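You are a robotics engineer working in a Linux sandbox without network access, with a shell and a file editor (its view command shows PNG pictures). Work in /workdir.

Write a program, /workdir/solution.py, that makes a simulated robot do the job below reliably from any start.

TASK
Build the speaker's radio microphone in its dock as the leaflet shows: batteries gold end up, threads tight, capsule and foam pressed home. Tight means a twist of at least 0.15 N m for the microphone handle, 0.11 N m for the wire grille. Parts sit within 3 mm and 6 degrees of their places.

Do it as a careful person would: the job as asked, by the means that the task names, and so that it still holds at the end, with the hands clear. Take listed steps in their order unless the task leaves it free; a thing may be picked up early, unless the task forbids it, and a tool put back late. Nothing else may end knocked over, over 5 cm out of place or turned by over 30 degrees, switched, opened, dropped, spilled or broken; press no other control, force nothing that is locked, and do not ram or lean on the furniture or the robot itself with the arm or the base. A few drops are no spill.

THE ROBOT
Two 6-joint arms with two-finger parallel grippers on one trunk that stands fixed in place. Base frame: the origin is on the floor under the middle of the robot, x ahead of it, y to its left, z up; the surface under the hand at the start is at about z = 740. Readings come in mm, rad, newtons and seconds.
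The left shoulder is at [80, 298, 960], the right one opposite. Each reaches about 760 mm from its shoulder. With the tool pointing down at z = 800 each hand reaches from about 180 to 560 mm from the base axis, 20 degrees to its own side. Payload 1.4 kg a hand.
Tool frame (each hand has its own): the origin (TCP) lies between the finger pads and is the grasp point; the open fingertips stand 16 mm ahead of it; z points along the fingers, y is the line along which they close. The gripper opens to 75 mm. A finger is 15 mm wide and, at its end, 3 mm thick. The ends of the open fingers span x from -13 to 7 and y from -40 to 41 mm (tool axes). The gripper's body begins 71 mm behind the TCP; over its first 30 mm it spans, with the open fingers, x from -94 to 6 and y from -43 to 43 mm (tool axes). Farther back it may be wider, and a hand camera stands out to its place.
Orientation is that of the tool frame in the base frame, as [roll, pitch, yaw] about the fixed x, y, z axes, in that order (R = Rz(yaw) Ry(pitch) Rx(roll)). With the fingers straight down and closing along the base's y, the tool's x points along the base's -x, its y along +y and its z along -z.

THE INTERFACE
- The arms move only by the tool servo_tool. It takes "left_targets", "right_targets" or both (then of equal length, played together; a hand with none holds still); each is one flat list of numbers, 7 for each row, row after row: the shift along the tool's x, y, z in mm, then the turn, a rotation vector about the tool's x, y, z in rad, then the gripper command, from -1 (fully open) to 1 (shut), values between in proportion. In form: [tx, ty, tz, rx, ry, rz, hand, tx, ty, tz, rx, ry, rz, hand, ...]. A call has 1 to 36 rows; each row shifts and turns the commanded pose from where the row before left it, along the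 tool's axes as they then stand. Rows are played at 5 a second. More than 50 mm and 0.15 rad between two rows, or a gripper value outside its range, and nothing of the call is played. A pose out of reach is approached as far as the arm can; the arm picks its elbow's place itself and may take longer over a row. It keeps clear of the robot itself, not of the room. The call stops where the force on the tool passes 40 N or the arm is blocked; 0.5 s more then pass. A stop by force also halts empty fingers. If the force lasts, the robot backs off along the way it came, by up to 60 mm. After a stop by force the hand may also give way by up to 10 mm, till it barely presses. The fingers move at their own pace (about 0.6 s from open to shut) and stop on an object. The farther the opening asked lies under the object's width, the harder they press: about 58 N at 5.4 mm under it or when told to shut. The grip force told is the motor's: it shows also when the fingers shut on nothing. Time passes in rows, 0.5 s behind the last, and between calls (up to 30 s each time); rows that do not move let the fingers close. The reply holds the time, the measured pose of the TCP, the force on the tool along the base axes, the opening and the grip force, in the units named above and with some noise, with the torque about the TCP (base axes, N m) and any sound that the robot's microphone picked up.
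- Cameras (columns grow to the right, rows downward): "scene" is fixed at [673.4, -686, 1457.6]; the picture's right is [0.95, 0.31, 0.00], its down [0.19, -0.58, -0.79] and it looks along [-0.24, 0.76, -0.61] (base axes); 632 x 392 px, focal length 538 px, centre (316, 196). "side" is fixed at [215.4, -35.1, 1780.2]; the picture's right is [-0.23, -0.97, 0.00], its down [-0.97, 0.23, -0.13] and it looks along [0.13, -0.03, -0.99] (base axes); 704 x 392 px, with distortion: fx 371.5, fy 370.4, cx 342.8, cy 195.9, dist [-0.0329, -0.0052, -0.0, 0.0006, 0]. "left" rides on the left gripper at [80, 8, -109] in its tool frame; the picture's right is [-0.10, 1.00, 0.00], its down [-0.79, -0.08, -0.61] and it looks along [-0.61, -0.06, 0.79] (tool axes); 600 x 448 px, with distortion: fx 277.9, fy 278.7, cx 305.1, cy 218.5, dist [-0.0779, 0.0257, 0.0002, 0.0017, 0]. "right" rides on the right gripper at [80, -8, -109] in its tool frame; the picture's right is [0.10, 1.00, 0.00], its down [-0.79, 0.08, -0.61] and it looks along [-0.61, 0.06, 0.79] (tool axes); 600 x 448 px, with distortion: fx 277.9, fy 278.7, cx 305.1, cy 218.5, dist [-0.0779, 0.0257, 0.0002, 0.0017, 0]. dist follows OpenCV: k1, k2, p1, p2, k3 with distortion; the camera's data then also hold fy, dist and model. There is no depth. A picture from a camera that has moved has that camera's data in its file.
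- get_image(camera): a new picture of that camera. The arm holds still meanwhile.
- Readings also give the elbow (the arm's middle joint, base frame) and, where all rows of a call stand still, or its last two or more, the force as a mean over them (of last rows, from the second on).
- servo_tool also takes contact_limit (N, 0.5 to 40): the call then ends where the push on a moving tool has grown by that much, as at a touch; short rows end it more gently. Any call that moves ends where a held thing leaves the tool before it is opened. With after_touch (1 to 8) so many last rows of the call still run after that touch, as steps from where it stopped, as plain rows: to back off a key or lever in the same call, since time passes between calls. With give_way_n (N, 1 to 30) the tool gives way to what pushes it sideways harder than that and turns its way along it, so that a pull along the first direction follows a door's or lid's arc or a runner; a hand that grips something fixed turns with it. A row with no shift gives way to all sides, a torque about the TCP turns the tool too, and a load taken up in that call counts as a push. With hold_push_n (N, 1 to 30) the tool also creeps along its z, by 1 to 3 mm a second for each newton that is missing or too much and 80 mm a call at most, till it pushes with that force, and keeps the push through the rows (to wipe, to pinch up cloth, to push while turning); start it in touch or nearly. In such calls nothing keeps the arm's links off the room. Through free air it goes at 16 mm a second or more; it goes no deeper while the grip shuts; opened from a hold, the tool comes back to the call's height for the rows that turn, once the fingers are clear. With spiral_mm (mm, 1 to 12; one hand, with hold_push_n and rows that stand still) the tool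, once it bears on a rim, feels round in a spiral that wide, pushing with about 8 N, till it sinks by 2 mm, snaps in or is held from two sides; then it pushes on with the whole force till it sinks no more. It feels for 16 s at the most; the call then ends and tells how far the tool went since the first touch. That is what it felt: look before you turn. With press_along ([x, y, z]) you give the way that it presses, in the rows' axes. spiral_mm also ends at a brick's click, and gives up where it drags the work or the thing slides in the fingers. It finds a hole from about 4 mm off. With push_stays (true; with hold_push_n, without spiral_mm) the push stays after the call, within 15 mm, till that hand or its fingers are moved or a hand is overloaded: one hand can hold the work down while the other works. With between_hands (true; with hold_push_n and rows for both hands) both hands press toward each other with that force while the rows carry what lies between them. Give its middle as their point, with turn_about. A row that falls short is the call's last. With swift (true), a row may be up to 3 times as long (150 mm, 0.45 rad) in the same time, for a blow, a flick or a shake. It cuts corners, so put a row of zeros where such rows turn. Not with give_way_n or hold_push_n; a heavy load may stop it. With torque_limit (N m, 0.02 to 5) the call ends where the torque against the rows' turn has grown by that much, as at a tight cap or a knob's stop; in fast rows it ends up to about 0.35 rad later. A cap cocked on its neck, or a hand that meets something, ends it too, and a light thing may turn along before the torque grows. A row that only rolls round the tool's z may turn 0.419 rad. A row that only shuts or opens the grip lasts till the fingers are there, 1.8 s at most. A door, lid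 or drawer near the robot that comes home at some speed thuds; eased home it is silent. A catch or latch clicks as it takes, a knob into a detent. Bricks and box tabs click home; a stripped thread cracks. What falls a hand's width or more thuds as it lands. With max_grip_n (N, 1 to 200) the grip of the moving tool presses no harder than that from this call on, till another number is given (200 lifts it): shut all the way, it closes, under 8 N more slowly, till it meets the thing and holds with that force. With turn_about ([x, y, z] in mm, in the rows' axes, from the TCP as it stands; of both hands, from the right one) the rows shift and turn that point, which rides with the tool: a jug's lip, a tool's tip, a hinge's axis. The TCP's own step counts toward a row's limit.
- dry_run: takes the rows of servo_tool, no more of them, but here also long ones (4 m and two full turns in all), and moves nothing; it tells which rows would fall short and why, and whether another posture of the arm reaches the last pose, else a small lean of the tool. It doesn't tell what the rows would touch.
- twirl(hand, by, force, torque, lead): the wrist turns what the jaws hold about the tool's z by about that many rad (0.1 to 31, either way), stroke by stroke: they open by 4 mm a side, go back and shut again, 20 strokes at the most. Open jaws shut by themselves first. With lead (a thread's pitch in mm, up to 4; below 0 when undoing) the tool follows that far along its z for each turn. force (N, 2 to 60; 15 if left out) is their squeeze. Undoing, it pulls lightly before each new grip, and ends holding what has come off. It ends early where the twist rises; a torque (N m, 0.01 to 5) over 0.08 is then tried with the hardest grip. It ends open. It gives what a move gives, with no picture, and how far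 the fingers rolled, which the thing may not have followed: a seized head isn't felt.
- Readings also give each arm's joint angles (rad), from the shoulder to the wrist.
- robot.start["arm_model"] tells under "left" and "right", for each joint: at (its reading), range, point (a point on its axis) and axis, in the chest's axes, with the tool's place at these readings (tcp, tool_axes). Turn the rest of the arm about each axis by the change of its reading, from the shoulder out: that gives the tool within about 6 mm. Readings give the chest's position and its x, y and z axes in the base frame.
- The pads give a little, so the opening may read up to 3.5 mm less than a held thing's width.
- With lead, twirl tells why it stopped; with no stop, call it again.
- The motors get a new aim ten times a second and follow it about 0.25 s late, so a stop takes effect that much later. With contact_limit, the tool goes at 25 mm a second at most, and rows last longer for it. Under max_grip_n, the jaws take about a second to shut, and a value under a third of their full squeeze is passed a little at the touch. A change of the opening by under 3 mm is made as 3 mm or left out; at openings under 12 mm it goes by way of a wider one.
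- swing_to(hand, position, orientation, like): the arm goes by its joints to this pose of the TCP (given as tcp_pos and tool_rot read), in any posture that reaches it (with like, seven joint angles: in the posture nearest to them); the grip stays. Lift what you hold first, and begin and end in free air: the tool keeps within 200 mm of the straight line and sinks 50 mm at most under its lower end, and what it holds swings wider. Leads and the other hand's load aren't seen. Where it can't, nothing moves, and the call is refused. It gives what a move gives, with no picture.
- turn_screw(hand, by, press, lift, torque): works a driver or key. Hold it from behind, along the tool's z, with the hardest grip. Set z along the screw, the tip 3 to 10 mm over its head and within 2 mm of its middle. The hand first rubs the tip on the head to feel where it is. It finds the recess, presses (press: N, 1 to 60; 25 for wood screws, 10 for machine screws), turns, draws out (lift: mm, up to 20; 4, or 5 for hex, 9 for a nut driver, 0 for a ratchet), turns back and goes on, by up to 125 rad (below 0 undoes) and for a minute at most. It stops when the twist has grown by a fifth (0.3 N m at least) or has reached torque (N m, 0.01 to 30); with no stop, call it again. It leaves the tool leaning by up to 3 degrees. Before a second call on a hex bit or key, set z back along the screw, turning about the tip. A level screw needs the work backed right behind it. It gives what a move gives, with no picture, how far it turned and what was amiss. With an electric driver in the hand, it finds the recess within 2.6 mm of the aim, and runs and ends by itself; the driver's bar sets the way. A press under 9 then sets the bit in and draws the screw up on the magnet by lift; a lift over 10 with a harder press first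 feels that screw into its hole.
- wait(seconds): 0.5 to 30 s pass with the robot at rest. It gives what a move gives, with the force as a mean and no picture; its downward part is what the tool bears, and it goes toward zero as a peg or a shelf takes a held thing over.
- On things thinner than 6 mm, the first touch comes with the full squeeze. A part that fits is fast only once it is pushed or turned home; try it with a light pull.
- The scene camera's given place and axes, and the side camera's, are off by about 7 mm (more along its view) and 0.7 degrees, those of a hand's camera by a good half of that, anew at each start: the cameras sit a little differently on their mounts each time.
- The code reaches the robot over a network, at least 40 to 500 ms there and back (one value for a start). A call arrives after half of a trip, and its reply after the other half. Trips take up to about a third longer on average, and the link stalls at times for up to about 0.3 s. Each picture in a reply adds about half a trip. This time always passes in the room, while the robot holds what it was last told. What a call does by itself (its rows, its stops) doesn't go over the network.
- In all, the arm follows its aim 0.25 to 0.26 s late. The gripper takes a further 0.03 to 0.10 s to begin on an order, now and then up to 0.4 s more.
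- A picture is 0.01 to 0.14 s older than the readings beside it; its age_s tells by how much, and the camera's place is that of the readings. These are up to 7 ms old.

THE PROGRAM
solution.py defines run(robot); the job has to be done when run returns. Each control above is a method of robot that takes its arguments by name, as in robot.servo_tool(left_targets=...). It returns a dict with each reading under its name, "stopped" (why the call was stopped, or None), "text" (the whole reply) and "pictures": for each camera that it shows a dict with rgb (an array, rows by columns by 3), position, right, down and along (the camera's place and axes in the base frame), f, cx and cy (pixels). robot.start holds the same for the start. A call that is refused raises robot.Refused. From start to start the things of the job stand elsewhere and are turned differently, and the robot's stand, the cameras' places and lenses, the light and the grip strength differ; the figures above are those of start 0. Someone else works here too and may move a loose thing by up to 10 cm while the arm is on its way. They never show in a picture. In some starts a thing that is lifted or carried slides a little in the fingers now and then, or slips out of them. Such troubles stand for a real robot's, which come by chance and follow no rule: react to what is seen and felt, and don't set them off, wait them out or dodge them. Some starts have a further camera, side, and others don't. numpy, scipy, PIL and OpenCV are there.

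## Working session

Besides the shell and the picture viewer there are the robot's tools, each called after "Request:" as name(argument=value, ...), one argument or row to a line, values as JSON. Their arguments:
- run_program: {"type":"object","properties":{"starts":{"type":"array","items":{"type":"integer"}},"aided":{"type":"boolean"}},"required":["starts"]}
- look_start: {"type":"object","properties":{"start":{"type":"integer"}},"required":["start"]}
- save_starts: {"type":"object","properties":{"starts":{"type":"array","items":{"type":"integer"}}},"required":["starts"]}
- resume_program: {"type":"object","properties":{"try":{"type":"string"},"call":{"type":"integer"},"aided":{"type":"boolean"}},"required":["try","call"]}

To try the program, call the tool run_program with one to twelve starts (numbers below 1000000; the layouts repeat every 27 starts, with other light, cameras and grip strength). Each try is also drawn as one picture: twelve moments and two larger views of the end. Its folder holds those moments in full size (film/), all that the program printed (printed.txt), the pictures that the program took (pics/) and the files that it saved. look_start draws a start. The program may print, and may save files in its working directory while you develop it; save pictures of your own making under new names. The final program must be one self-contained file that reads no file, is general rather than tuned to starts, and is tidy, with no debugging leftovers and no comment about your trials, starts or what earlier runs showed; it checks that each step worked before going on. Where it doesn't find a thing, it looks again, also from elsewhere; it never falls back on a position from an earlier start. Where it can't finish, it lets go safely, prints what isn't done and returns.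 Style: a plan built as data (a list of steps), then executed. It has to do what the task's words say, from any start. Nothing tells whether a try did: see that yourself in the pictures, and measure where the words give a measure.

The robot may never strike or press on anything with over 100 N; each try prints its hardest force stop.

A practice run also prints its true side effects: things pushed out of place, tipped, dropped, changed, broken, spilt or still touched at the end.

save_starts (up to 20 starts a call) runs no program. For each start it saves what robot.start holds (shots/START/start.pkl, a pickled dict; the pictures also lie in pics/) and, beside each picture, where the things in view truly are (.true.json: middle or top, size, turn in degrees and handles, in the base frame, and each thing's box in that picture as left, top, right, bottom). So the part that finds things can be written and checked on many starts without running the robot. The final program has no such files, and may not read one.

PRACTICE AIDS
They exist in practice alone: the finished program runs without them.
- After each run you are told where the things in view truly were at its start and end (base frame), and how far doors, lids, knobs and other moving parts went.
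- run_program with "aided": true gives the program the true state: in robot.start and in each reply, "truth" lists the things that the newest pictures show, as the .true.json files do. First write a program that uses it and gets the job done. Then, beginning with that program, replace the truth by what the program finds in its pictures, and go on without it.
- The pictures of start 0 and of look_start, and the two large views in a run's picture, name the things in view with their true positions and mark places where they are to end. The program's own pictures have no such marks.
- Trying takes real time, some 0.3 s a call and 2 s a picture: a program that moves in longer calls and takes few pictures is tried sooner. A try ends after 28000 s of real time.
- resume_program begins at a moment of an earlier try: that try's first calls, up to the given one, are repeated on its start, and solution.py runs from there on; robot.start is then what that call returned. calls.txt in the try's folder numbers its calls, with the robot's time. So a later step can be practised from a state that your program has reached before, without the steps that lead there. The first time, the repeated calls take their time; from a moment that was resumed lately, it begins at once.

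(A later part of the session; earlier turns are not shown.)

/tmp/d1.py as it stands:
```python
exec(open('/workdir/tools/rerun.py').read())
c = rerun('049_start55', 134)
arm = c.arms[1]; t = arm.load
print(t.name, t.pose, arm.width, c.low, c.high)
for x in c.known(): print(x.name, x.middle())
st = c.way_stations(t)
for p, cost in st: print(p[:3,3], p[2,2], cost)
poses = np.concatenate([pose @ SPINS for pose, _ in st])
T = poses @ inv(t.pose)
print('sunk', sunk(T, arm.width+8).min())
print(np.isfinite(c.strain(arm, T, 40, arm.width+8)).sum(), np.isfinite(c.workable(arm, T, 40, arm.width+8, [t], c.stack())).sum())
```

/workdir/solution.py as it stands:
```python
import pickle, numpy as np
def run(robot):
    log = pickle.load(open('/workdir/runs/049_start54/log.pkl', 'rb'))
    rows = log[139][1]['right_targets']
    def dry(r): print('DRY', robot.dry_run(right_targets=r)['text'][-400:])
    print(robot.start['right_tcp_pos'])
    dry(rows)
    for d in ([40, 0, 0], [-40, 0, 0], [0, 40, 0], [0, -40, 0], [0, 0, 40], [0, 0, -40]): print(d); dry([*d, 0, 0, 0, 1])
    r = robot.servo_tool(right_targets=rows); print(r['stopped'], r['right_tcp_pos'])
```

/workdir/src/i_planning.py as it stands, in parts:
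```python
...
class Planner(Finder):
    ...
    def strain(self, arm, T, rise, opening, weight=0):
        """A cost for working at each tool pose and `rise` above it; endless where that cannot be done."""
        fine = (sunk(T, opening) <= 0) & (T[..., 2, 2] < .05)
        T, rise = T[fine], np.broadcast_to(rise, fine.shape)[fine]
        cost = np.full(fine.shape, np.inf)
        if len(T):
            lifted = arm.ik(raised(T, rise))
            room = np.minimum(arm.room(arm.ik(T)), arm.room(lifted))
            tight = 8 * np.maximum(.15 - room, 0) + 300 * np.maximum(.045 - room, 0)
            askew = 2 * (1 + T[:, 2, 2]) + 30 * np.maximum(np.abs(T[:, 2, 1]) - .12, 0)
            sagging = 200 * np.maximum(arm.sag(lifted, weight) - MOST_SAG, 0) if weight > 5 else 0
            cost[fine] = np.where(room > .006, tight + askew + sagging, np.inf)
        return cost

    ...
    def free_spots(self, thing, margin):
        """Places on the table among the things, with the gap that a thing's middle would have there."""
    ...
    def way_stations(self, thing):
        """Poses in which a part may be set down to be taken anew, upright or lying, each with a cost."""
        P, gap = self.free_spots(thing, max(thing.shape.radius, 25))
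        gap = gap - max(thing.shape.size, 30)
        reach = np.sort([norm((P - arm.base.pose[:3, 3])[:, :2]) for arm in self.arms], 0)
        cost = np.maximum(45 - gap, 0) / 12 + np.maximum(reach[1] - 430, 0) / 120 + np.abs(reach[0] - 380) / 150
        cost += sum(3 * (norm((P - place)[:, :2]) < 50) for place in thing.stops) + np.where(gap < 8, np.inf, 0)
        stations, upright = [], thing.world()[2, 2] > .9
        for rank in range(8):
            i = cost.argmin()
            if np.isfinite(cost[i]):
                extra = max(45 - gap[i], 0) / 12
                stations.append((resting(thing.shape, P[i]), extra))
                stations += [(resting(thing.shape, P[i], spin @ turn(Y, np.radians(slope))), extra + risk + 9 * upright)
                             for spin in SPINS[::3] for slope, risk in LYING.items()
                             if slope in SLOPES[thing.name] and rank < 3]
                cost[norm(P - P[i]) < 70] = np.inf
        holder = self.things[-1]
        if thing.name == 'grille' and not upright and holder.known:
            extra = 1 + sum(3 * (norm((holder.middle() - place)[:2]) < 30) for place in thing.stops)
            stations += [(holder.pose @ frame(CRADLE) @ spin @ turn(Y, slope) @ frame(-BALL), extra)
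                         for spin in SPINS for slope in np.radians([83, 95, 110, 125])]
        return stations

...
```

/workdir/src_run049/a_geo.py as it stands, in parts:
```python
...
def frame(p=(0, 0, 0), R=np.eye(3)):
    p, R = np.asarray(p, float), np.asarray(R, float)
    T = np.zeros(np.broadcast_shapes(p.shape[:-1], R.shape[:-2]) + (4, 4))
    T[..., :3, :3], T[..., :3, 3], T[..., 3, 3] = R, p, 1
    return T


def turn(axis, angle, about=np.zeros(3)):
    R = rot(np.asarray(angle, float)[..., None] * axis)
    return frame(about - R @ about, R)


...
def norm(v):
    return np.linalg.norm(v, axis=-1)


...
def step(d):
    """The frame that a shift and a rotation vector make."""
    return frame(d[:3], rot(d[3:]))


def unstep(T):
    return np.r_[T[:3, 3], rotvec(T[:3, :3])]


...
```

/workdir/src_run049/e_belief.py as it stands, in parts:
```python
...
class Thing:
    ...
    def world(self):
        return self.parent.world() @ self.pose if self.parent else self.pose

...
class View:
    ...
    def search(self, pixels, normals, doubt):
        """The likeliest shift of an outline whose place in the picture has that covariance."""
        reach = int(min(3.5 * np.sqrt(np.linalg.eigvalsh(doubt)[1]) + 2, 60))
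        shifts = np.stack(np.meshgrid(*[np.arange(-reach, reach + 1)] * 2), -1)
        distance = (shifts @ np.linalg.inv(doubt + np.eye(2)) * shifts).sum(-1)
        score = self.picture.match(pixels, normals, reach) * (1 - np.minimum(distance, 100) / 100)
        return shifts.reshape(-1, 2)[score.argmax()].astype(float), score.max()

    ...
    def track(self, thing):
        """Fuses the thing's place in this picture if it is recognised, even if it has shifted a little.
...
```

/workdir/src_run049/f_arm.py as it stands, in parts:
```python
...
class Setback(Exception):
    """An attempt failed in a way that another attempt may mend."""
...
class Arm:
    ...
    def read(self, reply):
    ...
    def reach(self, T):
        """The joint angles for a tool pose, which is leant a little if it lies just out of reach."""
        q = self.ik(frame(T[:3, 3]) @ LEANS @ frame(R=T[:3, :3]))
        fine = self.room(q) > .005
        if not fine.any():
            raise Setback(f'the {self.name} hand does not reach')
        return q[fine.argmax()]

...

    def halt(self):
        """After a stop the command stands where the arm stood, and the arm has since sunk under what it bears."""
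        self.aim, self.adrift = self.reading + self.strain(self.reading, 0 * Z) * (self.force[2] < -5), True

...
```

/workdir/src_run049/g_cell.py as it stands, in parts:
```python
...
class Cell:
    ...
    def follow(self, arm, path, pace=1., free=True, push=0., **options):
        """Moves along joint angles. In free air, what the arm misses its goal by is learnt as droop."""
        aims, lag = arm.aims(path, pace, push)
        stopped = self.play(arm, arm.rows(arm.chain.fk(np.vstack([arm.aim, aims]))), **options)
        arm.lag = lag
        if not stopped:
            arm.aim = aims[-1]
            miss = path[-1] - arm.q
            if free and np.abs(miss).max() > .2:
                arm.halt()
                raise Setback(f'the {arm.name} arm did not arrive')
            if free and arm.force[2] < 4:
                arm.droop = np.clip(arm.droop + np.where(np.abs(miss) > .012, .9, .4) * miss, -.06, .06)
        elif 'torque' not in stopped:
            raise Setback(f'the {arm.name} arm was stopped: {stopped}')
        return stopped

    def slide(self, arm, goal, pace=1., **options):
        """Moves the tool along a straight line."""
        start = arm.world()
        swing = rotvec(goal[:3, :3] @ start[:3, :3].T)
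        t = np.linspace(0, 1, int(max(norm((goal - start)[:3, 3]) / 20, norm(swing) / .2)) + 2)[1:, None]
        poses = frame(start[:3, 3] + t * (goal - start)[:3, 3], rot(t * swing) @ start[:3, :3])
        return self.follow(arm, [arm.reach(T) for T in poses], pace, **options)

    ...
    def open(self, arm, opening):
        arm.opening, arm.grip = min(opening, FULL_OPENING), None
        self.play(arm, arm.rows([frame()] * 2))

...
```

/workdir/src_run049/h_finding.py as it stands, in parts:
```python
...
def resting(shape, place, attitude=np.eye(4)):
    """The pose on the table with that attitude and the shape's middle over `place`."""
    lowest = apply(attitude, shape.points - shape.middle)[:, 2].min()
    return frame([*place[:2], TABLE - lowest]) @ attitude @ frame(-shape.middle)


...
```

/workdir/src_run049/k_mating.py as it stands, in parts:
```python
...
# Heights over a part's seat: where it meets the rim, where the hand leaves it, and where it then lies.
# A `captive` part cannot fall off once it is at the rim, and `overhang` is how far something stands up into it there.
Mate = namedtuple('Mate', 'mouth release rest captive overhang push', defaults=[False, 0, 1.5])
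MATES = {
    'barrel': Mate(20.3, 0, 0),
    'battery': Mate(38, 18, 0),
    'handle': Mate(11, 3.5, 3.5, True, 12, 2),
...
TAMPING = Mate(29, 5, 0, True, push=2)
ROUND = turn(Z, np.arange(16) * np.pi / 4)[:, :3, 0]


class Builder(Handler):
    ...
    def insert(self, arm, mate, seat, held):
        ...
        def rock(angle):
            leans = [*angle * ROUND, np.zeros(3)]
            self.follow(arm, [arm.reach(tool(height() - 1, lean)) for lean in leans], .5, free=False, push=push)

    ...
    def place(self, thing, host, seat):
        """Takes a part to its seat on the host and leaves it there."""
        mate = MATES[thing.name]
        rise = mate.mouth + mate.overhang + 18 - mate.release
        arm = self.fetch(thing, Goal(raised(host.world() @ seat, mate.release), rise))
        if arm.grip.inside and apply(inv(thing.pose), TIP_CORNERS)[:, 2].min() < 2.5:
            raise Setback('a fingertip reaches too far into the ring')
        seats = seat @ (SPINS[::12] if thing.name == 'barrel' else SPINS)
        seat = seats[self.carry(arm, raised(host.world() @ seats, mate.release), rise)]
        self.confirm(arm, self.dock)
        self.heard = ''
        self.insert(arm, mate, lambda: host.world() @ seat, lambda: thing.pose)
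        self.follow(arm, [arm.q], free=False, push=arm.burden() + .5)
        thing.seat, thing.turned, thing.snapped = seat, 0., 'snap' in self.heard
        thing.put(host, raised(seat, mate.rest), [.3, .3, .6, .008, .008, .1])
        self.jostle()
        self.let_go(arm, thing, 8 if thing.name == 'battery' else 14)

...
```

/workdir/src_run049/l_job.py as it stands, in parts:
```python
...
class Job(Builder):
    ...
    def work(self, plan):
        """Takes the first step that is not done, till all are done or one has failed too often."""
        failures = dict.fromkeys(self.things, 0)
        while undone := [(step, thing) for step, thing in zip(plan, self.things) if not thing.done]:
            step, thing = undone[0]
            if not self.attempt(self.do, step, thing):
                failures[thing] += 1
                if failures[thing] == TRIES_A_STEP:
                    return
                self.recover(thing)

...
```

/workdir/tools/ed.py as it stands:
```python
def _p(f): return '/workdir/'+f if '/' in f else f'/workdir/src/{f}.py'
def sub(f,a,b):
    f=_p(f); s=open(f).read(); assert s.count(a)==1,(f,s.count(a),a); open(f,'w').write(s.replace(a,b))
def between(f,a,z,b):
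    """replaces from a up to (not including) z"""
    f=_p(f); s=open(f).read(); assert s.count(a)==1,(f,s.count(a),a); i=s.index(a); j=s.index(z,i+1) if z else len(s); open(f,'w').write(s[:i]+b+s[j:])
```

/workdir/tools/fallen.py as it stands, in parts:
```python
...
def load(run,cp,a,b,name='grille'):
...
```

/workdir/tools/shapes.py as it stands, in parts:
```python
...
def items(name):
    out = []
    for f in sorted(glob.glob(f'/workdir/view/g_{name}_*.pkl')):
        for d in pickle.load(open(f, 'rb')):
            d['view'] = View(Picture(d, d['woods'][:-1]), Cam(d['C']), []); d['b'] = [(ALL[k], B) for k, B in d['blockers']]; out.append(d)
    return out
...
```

View /workdir/runs/050_start54/film/11_322s.png

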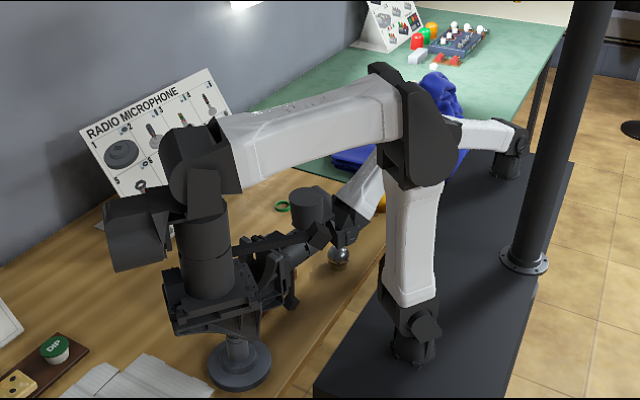

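```bash
cd /workdir; cat tools/aims.py; python3 tools/aims.py 049_start54 134 140; python3 tools/aims.py 049_start54 186 201;  python3 tools/aims.py 049_start55 37 42
```

```text
# aims against readings, call by call: aims.py RUN first last  (uses src_runNNN if there is one)
import sys, os, glob, types
RUN, a, b = sys.argv[1], int(sys.argv[2]), int(sys.argv[3])
if os.path.isdir(f'/workdir/src_run{RUN[:3]}'): os.environ['SRC'] = f'src_run{RUN[:3]}'
exec(open('/workdir/tools/rerun.py').read())
np.set_printoptions(precision=0)
fol = Cell.follow
def follow(s, arm, path, *p, **k):
    try: return fol(s, arm, path, *p, **k)
    finally:
        if s.n() >= a: print(s.n(), 'q', np.round(arm.q, 2).tolist(), 'miss', 1e3 * (path[-1] - arm.q), 'aim-read', 1e3 * (arm.aim - arm.reading), 'droop', 1e3 * arm.droop, 'mm', (arm.world() - arm.fk(path[-1]))[:3, 3], 'F', arm.force, file=sys.stderr)
Cell.follow = follow
c = rerun(RUN, b)136 q [1.16, 1.16, 1.18, -0.77, 1.41, 0.02] miss [ -3.  13. -12.   1.  -1.  -2.] aim-read [  1.  12. -18. -31.   6.   4.] droop [ -0.  10. -13.  -0.   3.   1.] mm [-3. -0.  4.] F [-0.  0. -1.]
138 q [1.16, 1.21, 1.16, -0.79, 1.41, 0.03] miss [ 1. -7. -3. -4. -4. -6.] aim-read [ -3.   6. -27. -36.   3.   1.] droop [  0.   7. -14.  -2.   1.  -1.] mm [ 0. -1. -7.] F [-0. -2. -0.]
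139 q [1.16, 1.21, 1.16, -0.76, 1.41, 0.03] miss [ -2.  -7.  -1. -30.  -1.  -4.] aim-read [0. 0. 0. 0. 0. 0.] droop [  0.   7. -14.  -2.   1.  -1.] mm [ -2.  -2. -12.] F [ 0.  0. -1.]
140 q [1.16, 1.14, 1.17, -0.74, 1.41, 0.02] miss [ 3.  1.  6. 39.  3.  4.] aim-read [  0. -16. -12.  10.   1.  -0.] droop [  0.   7. -14.  -2.   1.  -1.] mm [ 3.  2. 12.] F [ 0.  3. -3.]
200 q [1.16, 1.08, 0.75, 0.04, 1.39, -0.02] miss [ -1.   1. -12.   5.   3.   0.] aim-read [0. 0. 0. 0. 0. 0.] droop [-0. -6.  4. -1.  2. -6.] mm [-1. -0. -3.] F [ 0.  0. -1.]
201 q [1.16, 1.07, 0.68, 0.09, 1.39, -0.02] miss [ -1.  17. -21.  35.   6.   1.] aim-read [  2.  13. -28.   9.   3.   1.] droop [-0. -6.  4. -1.  2. -6.] mm [-1.  2. 10.] F [-1. -2. -2.]
37 q [0.34, 1.22, 0.88, 0.34, 1.97, 0.43] miss [ 1. -1.  5. -9.  2.  1.] aim-read [ -1.  13. -13.  -4.   7.  -0.] droop [  2.   1. -12.   3.   2.   4.] mm [-0. -1.  0.] F [-2. -1. -0.]
40 q [0.34, 1.2, 0.85, 0.51, 1.94, 0.43] miss [  2. -44.  -3. -77.  31.  -2.] aim-read [0. 0. 0. 0. 0. 0.] droop [  2.   1. -12.   3.   2.   4.] mm [-24.  -4. -37.] F [-1. -0. -3.]
41 q [0.34, 1.12, 0.88, 0.47, 1.97, 0.42] miss [ -2.  56. -45.  87. -30.   9.] aim-read [ -3. -21. -98.  12.  11.   5.] droop [  2.   1. -12.   3.   2.   4.] mm [15.  1. 27.] F [ 2. -0. -9.]
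42 q [0.34, 1.12, 0.88, 0.47, 1.97, 0.42] miss [ -294.    43.   -94.   428. -1127. -1565.] aim-read [  1. -66. -44. -98.  38.  -2.] droop [0. 0. 0. 0. 0. 0.] mm [44. 55.  9.] F [ 1.  0. -9.]
```

```bash
cd /workdir; cat > /tmp/d2.py <<'EOF'
exec(open('/workdir/tools/dev.py').read())
import re, gc
out = []
def pose(r, h): return frame(r[h+'_tcp_pos'], Rotation.from_euler('xyz', r[h+'_tool_rot']).as_matrix())
for d in sorted(glob.glob('/workdir/runs/04[3-9]_start*')):
    try: log = pickle.load(open(d + '/log.pkl', 'rb'))
    except Exception: continue
    C = {h: pose(log[0][2], h) for h in ('left', 'right')}; last = dict(C); valid = {h: True for h in C}
    for i, (n, k, r) in enumerate(log):
        if n == 'swing_to': C[k['hand']] = frame(k['position'], Rotation.from_euler('xyz', k['orientation']).as_matrix()); valid[k['hand']] = True
        if n == 'servo_tool':
            h = next(x[:-8] for x in k if x.endswith('_targets')); R = np.reshape(k[h+'_targets'], (-1, 7)); st = r['stopped'] or ''
            m = re.search(r'row (\d+)', st); upto = int(m.group(1)) if m else len(R)
            for row in R[:upto]: C[h] = C[h] @ step(row[:6])
            e = unstep(inv(C[h]) @ pose(r, h))
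            out.append((d[-11:], i, norm(e[:3]), norm(e[3:]), 'blocked' in st, upto, len(R), norm((pose(r,h)-last[h])[:3,3]), r[h+'_force'][2], bool(st), valid[h]))
            if st: C[h] = pose(r, h); valid[h] = False
        if 'left_force' in r: last = {h: pose(r, h) for h in C}
    del log; gc.collect()
pickle.dump(out, open('/tmp/track.pkl', 'wb'))
for o in out:
    if o[4]: print('BLOCKED %s %d err %.1f %.3f row %d/%d moved %.1f Fz %.1f valid %s' % (*o[:4], *o[5:9], o[10]))
ok = sorted([o for o in out if not o[9] and o[10]], key=lambda o: -o[2])
for o in ok[:25]: print('ok %s %d err %.1f %.3f row %d/%d moved %.1f Fz %.1f' % (*o[:4], *o[5:9]))
print(len(ok))
free = [o for o in ok if abs(o[8]) < 3]
for o in free[:15]: print('free %s %d err %.1f %.3f row %d/%d moved %.1f Fz %.1f' % (*o[:4], *o[5:9]))
EOF
python3 /tmp/d2.py
```

```text
BLOCKED 045_start11 37 err 184.1 0.573 row 36/36 moved 201.8 Fz -10.1 valid True
BLOCKED 045_start11 38 err 95.1 0.273 row 12/12 moved 11.0 Fz -10.2 valid False
BLOCKED 045_start11 39 err 91.5 0.270 row 11/11 moved 9.7 Fz -8.7 valid False
BLOCKED 045_start11 40 err 84.4 0.259 row 12/12 moved 12.1 Fz -10.8 valid False
BLOCKED 049_start54 139 err 44.4 0.115 row 1/1 moved 5.9 Fz -1.0 valid True
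BLOCKED 049_start54 195 err 39.3 0.092 row 3/3 moved 2.2 Fz -0.2 valid True
BLOCKED 049_start54 196 err 39.9 0.079 row 8/8 moved 21.7 Fz -1.4 valid False
BLOCKED 049_start54 197 err 36.1 0.067 row 6/6 moved 14.9 Fz -0.7 valid False
BLOCKED 049_start54 198 err 35.7 0.069 row 6/6 moved 15.6 Fz -1.0 valid False
BLOCKED 049_start54 199 err 33.7 0.069 row 7/7 moved 17.0 Fz -1.6 valid False
BLOCKED 049_start54 200 err 34.1 0.068 row 8/8 moved 16.4 Fz -1.0 valid False
BLOCKED 049_start55 40 err 138.7 0.367 row 10/10 moved 25.3 Fz -2.8 valid True
ok 045_start28 34 err 94.3 0.236 row 11/11 moved 37.0 Fz -10.0
ok 043_start25 56 err 79.8 0.196 row 5/5 moved 19.4 Fz -9.2
ok 043_start25 55 err 76.8 0.187 row 5/5 moved 3.0 Fz -9.9
ok 043_start27 51 err 76.2 0.191 row 1/1 moved 33.9 Fz -8.7
ok 043_start27 50 err 74.1 0.183 row 5/5 moved 21.5 Fz -9.2
ok 043_start25 37 err 73.5 0.157 row 13/13 moved 16.5 Fz -9.3
ok 049_start55 64 err 69.1 0.163 row 11/11 moved 35.0 Fz -9.1
ok 045_start11 36 err 68.3 0.197 row 36/36 moved 191.6 Fz -7.0
ok 048_start30 41 err 67.9 0.162 row 10/10 moved 36.8 Fz -9.2
ok 048_start30 260 err 67.5 0.220 row 1/1 moved 3.5 Fz 26.8
ok 048_start19 39 err 63.6 0.156 row 15/15 moved 33.0 Fz -9.2
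ok 045_start19 127 err 63.4 0.152 row 16/16 moved 34.1 Fz -9.4
ok 045_start29 37 err 62.2 0.142 row 9/9 moved 34.5 Fz -8.6
ok 043_start35 309 err 61.9 0.205 row 1/1 moved 2.7 Fz 27.2
ok 049_start56 48 err 61.4 0.145 row 9/9 moved 35.3 Fz -10.3
ok 048_start30 259 err 61.0 0.197 row 1/1 moved 1.5 Fz 22.5
ok 043_start25 54 err 59.3 0.150 row 9/9 moved 24.9 Fz -8.4
ok 048_start11 39 err 58.7 0.136 row 9/9 moved 35.4 Fz -10.1
ok 045_start11 34 err 57.5 0.136 row 9/9 moved 35.7 Fz -8.9
ok 045_start28 39 err 57.0 0.192 row 1/1 moved 1.8 Fz -7.7
ok 043_start25 341 err 56.0 0.180 row 2/2 moved 4.9 Fz 29.3
ok 043_start32 502 err 55.6 0.171 row 2/2 moved 1.6 Fz 23.2
ok 043_start35 308 err 55.3 0.183 row 1/1 moved 1.4 Fz 23.5
ok 043_start36 277 err 54.9 0.195 row 2/2 moved 1.2 Fz 15.8
ok 045_start28 38 err 54.0 0.188 row 3/3 moved 33.1 Fz -6.5
8817
free 045_start28 40 err 53.8 0.186 row 2/2 moved 6.4 Fz -2.6
free 049_start54 135 err 36.1 0.081 row 36/36 moved 271.8 Fz -0.9
free 049_start55 69 err 35.8 0.127 row 3/3 moved 9.8 Fz -2.6
free 043_start27 56 err 33.6 0.114 row 3/3 moved 8.0 Fz -1.5
free 049_start54 193 err 30.8 0.063 row 3/3 moved 1.2 Fz -1.4
free 045_start14 353 err 29.9 0.064 row 9/9 moved 9.9 Fz 2.7
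free 049_start54 192 err 26.2 0.042 row 3/3 moved 0.7 Fz -2.2
free 049_start54 185 err 25.6 0.047 row 8/8 moved 6.8 Fz 2.2
free 048_start37 298 err 25.2 0.053 row 8/8 moved 1.8 Fz 1.4
free 043_start32 137 err 25.2 0.048 row 6/6 moved 48.1 Fz -1.0
free 048_start34 192 err 25.0 0.047 row 6/6 moved 36.4 Fz -1.2
free 049_start54 191 err 24.8 0.039 row 3/3 moved 0.9 Fz -2.1
free 049_start54 190 err 24.8 0.045 row 7/7 moved 2.8 Fz -1.8
free 049_start59 141 err 23.8 0.048 row 6/6 moved 49.6 Fz -2.1
free 043_start27 399 err 22.2 0.053 row 36/36 moved 532.8 Fz -0.7
```

```bash
cd /workdir; for s in 56 70; do echo == $s; grep -v checkpoint runs/049_start$s/out.txt | cut -c1-190 | grep -B14 -A3 'does not go in'; done
```

```text
== 56
  inserted after 6 calls at [ 0.1 -0.4 15.6]
  [101] l w21.3 battery:0.54/39/0.5 est [380.4 378.5 813.2] t0.3 y92 | [382.0, 370.0, 813.0] t0 y163.0 z[788.0, 839.0]
STEP battery
  pick battery left cost 1.2 opening 33 direct True
  [103] l w33.2 battery:0.87/77/1.0 est [567.  150.1 765. ] t0.2 y0 | [567.0, 140.0, 765.0] t0 y146.0 z[740.0, 790.0]
  [107] l w33.2 battery:0.88/97/1.0 est [567.1 150.2 765. ] t0.2 y0 | [567.0, 140.0, 765.0] t0 y146.0 z[740.0, 790.0]
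  [110] l w13.3 battery:0.91/66/0.7 est [566.8 150.7 806.1] t0.9 y-0 | [567.0, 140.0, 806.0] t0 y146.0 z[781.0, 832.0]
  [113] l w13.3 battery:0.87/63/0.6 dock:0.70/343/0.8 est [383.4 393.2 865.7] t0.5 y-163 | [385.0, 384.0, 867.0] t1 y-17.0 z[841.0, 892.0]
  insert battery tip [ 1.8  1.8 26. ] slant 6
  [115] l w13.3 battery:0.88/59/0.6 dock:0.70/348/0.8 est [383.5 393.9 857.1] t0.4 y-163 | [385.0, 384.0, 858.0] t2 y-17.0 z[833.0, 884.0]
  [124] l w13.3 battery:0.86/61/0.6 dock:0.71/350/0.8 est [383.8 395.  855.8] t0.1 y-163 | [386.0, 385.0, 857.0] t2 y-17.0 z[831.0, 882.0]
  [134] l w13.3 battery:0.88/59/0.6 dock:0.69/353/0.8 est [382.7 395.  854.9] t0.1 y-163 | [385.0, 385.0, 856.0] t2 y-18.0 z[830.0, 881.0]
  [144] l w13.3 battery:0.84/59/0.6 dock:0.69/352/0.8 est [382.6 394.4 856.1] t0.2 y-163 | [385.0, 385.0, 857.0] t2 y-18.0 z[831.0, 882.0]
  inserted after 38 calls at [ 1.4  0.3 21.7]
Setback: the part does not go in.
  [154] l w13.3 battery:0.91/64/0.7 est [555.3 262.3 806.4] t0.7 y-135 | [556.0, 252.0, 807.0] t2 y11.0 z[782.0, 833.0]
  [161] l w29.4 battery:0.83/78/1.0 est [558.5 259.8 765. ] t0.1 y-135 | [559.0, 250.0, 765.0] t0 y11.0 z[740.0, 790.0]
  [161] review at [array([558.5, 259.8, 765. ]), array([384.1, 393.7, 760. ])]
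== 70
  inserted after 7 calls at [ 0.1 -1.  15.3]
  [120] r w21.2 battery:0.74/38/0.5 est [ 386.2 -239.8  813.1] t0.1 y-165 | [389.0, -240.0, 813.0] t0 y104.0 z[788.0, 839.0]
STEP battery
  pick battery right cost 1.0 opening 33 direct True
  [122] r w33.1 battery:0.57/82/1.0 est [228.6  72.7 765.2] t0.1 y0 | [232.0, 73.0, 765.0] t0 y179.0 z[740.0, 790.0]
  [125] r w33.1 battery:0.60/101/1.0 est [228.5  72.7 765.2] t0.1 y0 | [232.0, 73.0, 765.0] t0 y179.0 z[740.0, 790.0]
  [128] r w13.3 battery:0.76/66/0.6 est [229.5  73.3 805. ] t0.4 y-0 | [233.0, 74.0, 805.0] t0 y179.0 z[779.0, 830.0]
  [130] r w13.3 battery:0.81/65/0.6 dock:0.69/352/0.8 est [ 384.7 -222.9  868.2] t0.2 y-0 | [387.0, -223.0, 868.0] t0 y179.0 z[843.0, 894.0]
  insert battery tip [-0.7 -3.  24.5] slant 1
  [135] r w13.3 battery:0.78/58/0.6 dock:0.69/356/0.8 est [ 385.8 -224.3  855. ] t0.3 y-0 | [388.0, -224.0, 855.0] t0 y179.0 z[830.0, 881.0]
  [147] r w13.3 battery:0.72/61/0.6 dock:0.69/358/0.8 est [ 386.2 -223.1  857.4] t0.4 y1 | [389.0, -223.0, 858.0] t0 y-180.0 z[832.0, 883.0]
  [160] r w13.3 battery:0.77/65/0.6 dock:0.68/359/0.8 est [ 386.3 -222.   858.5] t0.7 y2 | [389.0, -222.0, 859.0] t1 y-179.0 z[833.0, 884.0]
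  [170] r w13.3 battery:0.78/63/0.6 dock:0.70/358/0.8 est [ 385.8 -222.4  857.7] t0.3 y2 | [388.0, -222.0, 858.0] t0 y-179.0 z[833.0, 883.0]
  inserted after 46 calls at [ 1.   1.  24.2]
Setback: the part does not go in.
  [179] r w13.3 battery:0.84/67/0.7 est [406.6 -50.  801.7] t0.6 y-45 | [409.0, -51.0, 802.0] t1 y133.0 z[777.0, 828.0]
  [185] r w29.2 battery:0.75/83/1.0 est [405.5 -46.8 765. ] t0.0 y-45 | [408.0, -47.0, 765.0] t0 y134.0 z[740.0, 790.0]
  [185] review at [array([405.5, -46.8, 765. ]), array([ 386. , -225.2,  760. ])]
```

```bash
cd /workdir; cat > /tmp/e1.py <<'EOF'
exec(open('tools/ed.py').read())
sub('k_mating', "'battery': Mate(38, 18, 0),", "'battery': Mate(38, 24, 0),")
sub('k_mating', """# A `captive` part cannot fall off once it is at the rim, and `overhang` is how far something stands up into it there.
Mate = namedtuple('Mate', 'mouth release rest captive overhang push', defaults=[False, 0, 1.5])
MATES = {
    'barrel': Mate(20.3, 0, 0),""", """# A `captive` part cannot fall off once it is at the rim, and `overhang` is how far something stands up into it there.
# A `keyed` part goes in at two turns only.
Mate = namedtuple('Mate', 'mouth release rest captive overhang push keyed', defaults=[False, 0, 1.5, False])
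MATES = {
    'barrel': Mate(20.3, 0, 0, keyed=True),""")
sub('k_mating', """ROUND = turn(Z, np.arange(16) * np.pi / 4)[:, :3, 0]
""", """ROUND = turn(Z, np.arange(16) * np.pi / 4)[:, :3, 0]
WIGGLE = np.outer(.08 * np.sin(np.arange(16) * np.pi / 8), Z)
""")
sub('k_mating', "leans = [*angle * ROUND, np.zeros(3)]", "leans = [*angle * ROUND + mate.keyed * WIGGLE, np.zeros(3)]")
sub('k_mating', "SPINS[::12] if thing.name == 'barrel' else SPINS", "SPINS[::12] if mate.keyed else SPINS")
sub('i_planning', """            cost[fine] = np.where(room > .006, tight + askew + sagging, np.inf)""",
"""            far = np.maximum(norm((T - arm.base.pose)[:, :2, 3]) - 640, 0) / 8
            cost[fine] = np.where(room > .006, tight + askew + sagging + far, np.inf)""")
between('i_planning', "        P, gap = self.free_spots(thing, max(thing.shape.radius, 25))\n", "        holder = self.things[-1]",
"""        P, gap = self.free_spots(thing, max(thing.shape.radius, 25))
        spare = gap - max(thing.shape.size, 30)
        near, far = np.sort([norm((P - arm.base.pose[:3, 3])[:, :2]) for arm in self.arms], 0)
        cost = np.maximum(45 - spare, 0) / 12 + np.maximum(far - 430, 0) / 120 + np.abs(near - 380) / 150
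        cost += sum(3 * (norm((P - place)[:, :2]) < 50) for place in thing.stops)
        cost[gap < thing.shape.radius + 14] = np.inf
        if thing.held:
            cost += np.maximum(norm((P - thing.parent.base.pose[:3, 3])[:, :2]) - 450, 0) / 8
        stations, upright = [], thing.world()[2, 2] > .9
        for rank in range(8):
            i = cost.argmin()
            if np.isfinite(cost[i]):
                extra = max(45 - spare[i], 0) / 12
                stations.append((resting(thing.shape, P[i]), extra))
                stations += [(resting(thing.shape, P[i], spin @ turn(Y, np.radians(slope))), extra + risk + 9 * upright)
                             for spin in SPINS[::3] for slope, risk in LYING.items()
                             if slope in SLOPES[thing.name] and rank < 3 and spare[i] > 8]
                cost[norm(P - P[i]) < 70] = np.inf
""")
sub('g_cell', """        elif 'torque' not in stopped:
            raise Setback(f'the {arm.name} arm was stopped: {stopped}')
        return stopped
""", """        elif 'torque' not in stopped and not ('blocked' in stopped and arm.has_only_sagged(path[-1])):
            raise Setback(f'the {arm.name} arm was stopped: {stopped}')
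""")
sub('g_cell', """        return self.follow(arm, [arm.reach(T) for T in poses], pace, **options)""", """        self.follow(arm, [arm.reach(T) for T in poses], pace, **options)""")
sub('f_arm', """    def halt(self):""", """    def has_only_sagged(self, goal):
        \"\"\"Stretched far out, the arm may count as blocked though it hangs freely near its goal.\"\"\"
        return np.abs(goal - self.q).max() < .05 and norm(self.force) < 5

    def halt(self):""")
sub('l_job', """                failures[thing] += 1
                if failures[thing] == TRIES_A_STEP:""", """                failures[thing] += 1 if was_known else 3
                if failures[thing] >= TRIES_A_STEP:""")
sub('l_job', """            step, thing = undone[0]
""", """            step, thing = undone[0]
            was_known = thing.known
""")
EOF
python3 /tmp/e1.py; grep -n "= self.follow\|= self.slide\|return self.slide" src/*.py; sed -i 's/SRC=src_run049//' /tmp/d1.py; python3 /tmp/d1.py | tail -12
```

```text
cell holder [496.8  69.3 752.5]
capsule holder [ 499.6 -216.7  747.5]
[ 403.3 -179.   740. ] 1.0 4.246296174458629
[403.3 -11.  740. ] 1.0 3.1966856355281497
[499.3 -83.  740. ] 1.0 4.330885306060168
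[ 547.3 -359.   740. ] 1.0 4.099149268473115
[ 559.3 -215.   740. ] 1.0 4.08775611795088
[403.3 109.  740. ] 1.0 4.415109114569224
[ 571.3 -143.   740. ] 1.0 4.195101581928816
[ 595.3 -299.   740. ] 1.0 3.4061766420942696
sunk -37.98908709869443
53 53
```

```bash
cd /workdir; python3 tools/smoke.py && echo "exec(open('/workdir/tools/aided.py').read())" > solution.py; cp -r src src_run051
```

```text
dock 0.9 True 1s | barrel 1.0 True 2s | batter 11.4 False 14s | batter 1.0 True 2s | handle 14.8 False 9s | six-si 8.0 False 2s | channe 14.5 False 1s | capsul 4.9 True 1s | grille 2.5 True 2s | foam 6.0 True 2s | 
undefined {'rock', 'sink'} unused [] []
unknown self. set()
```

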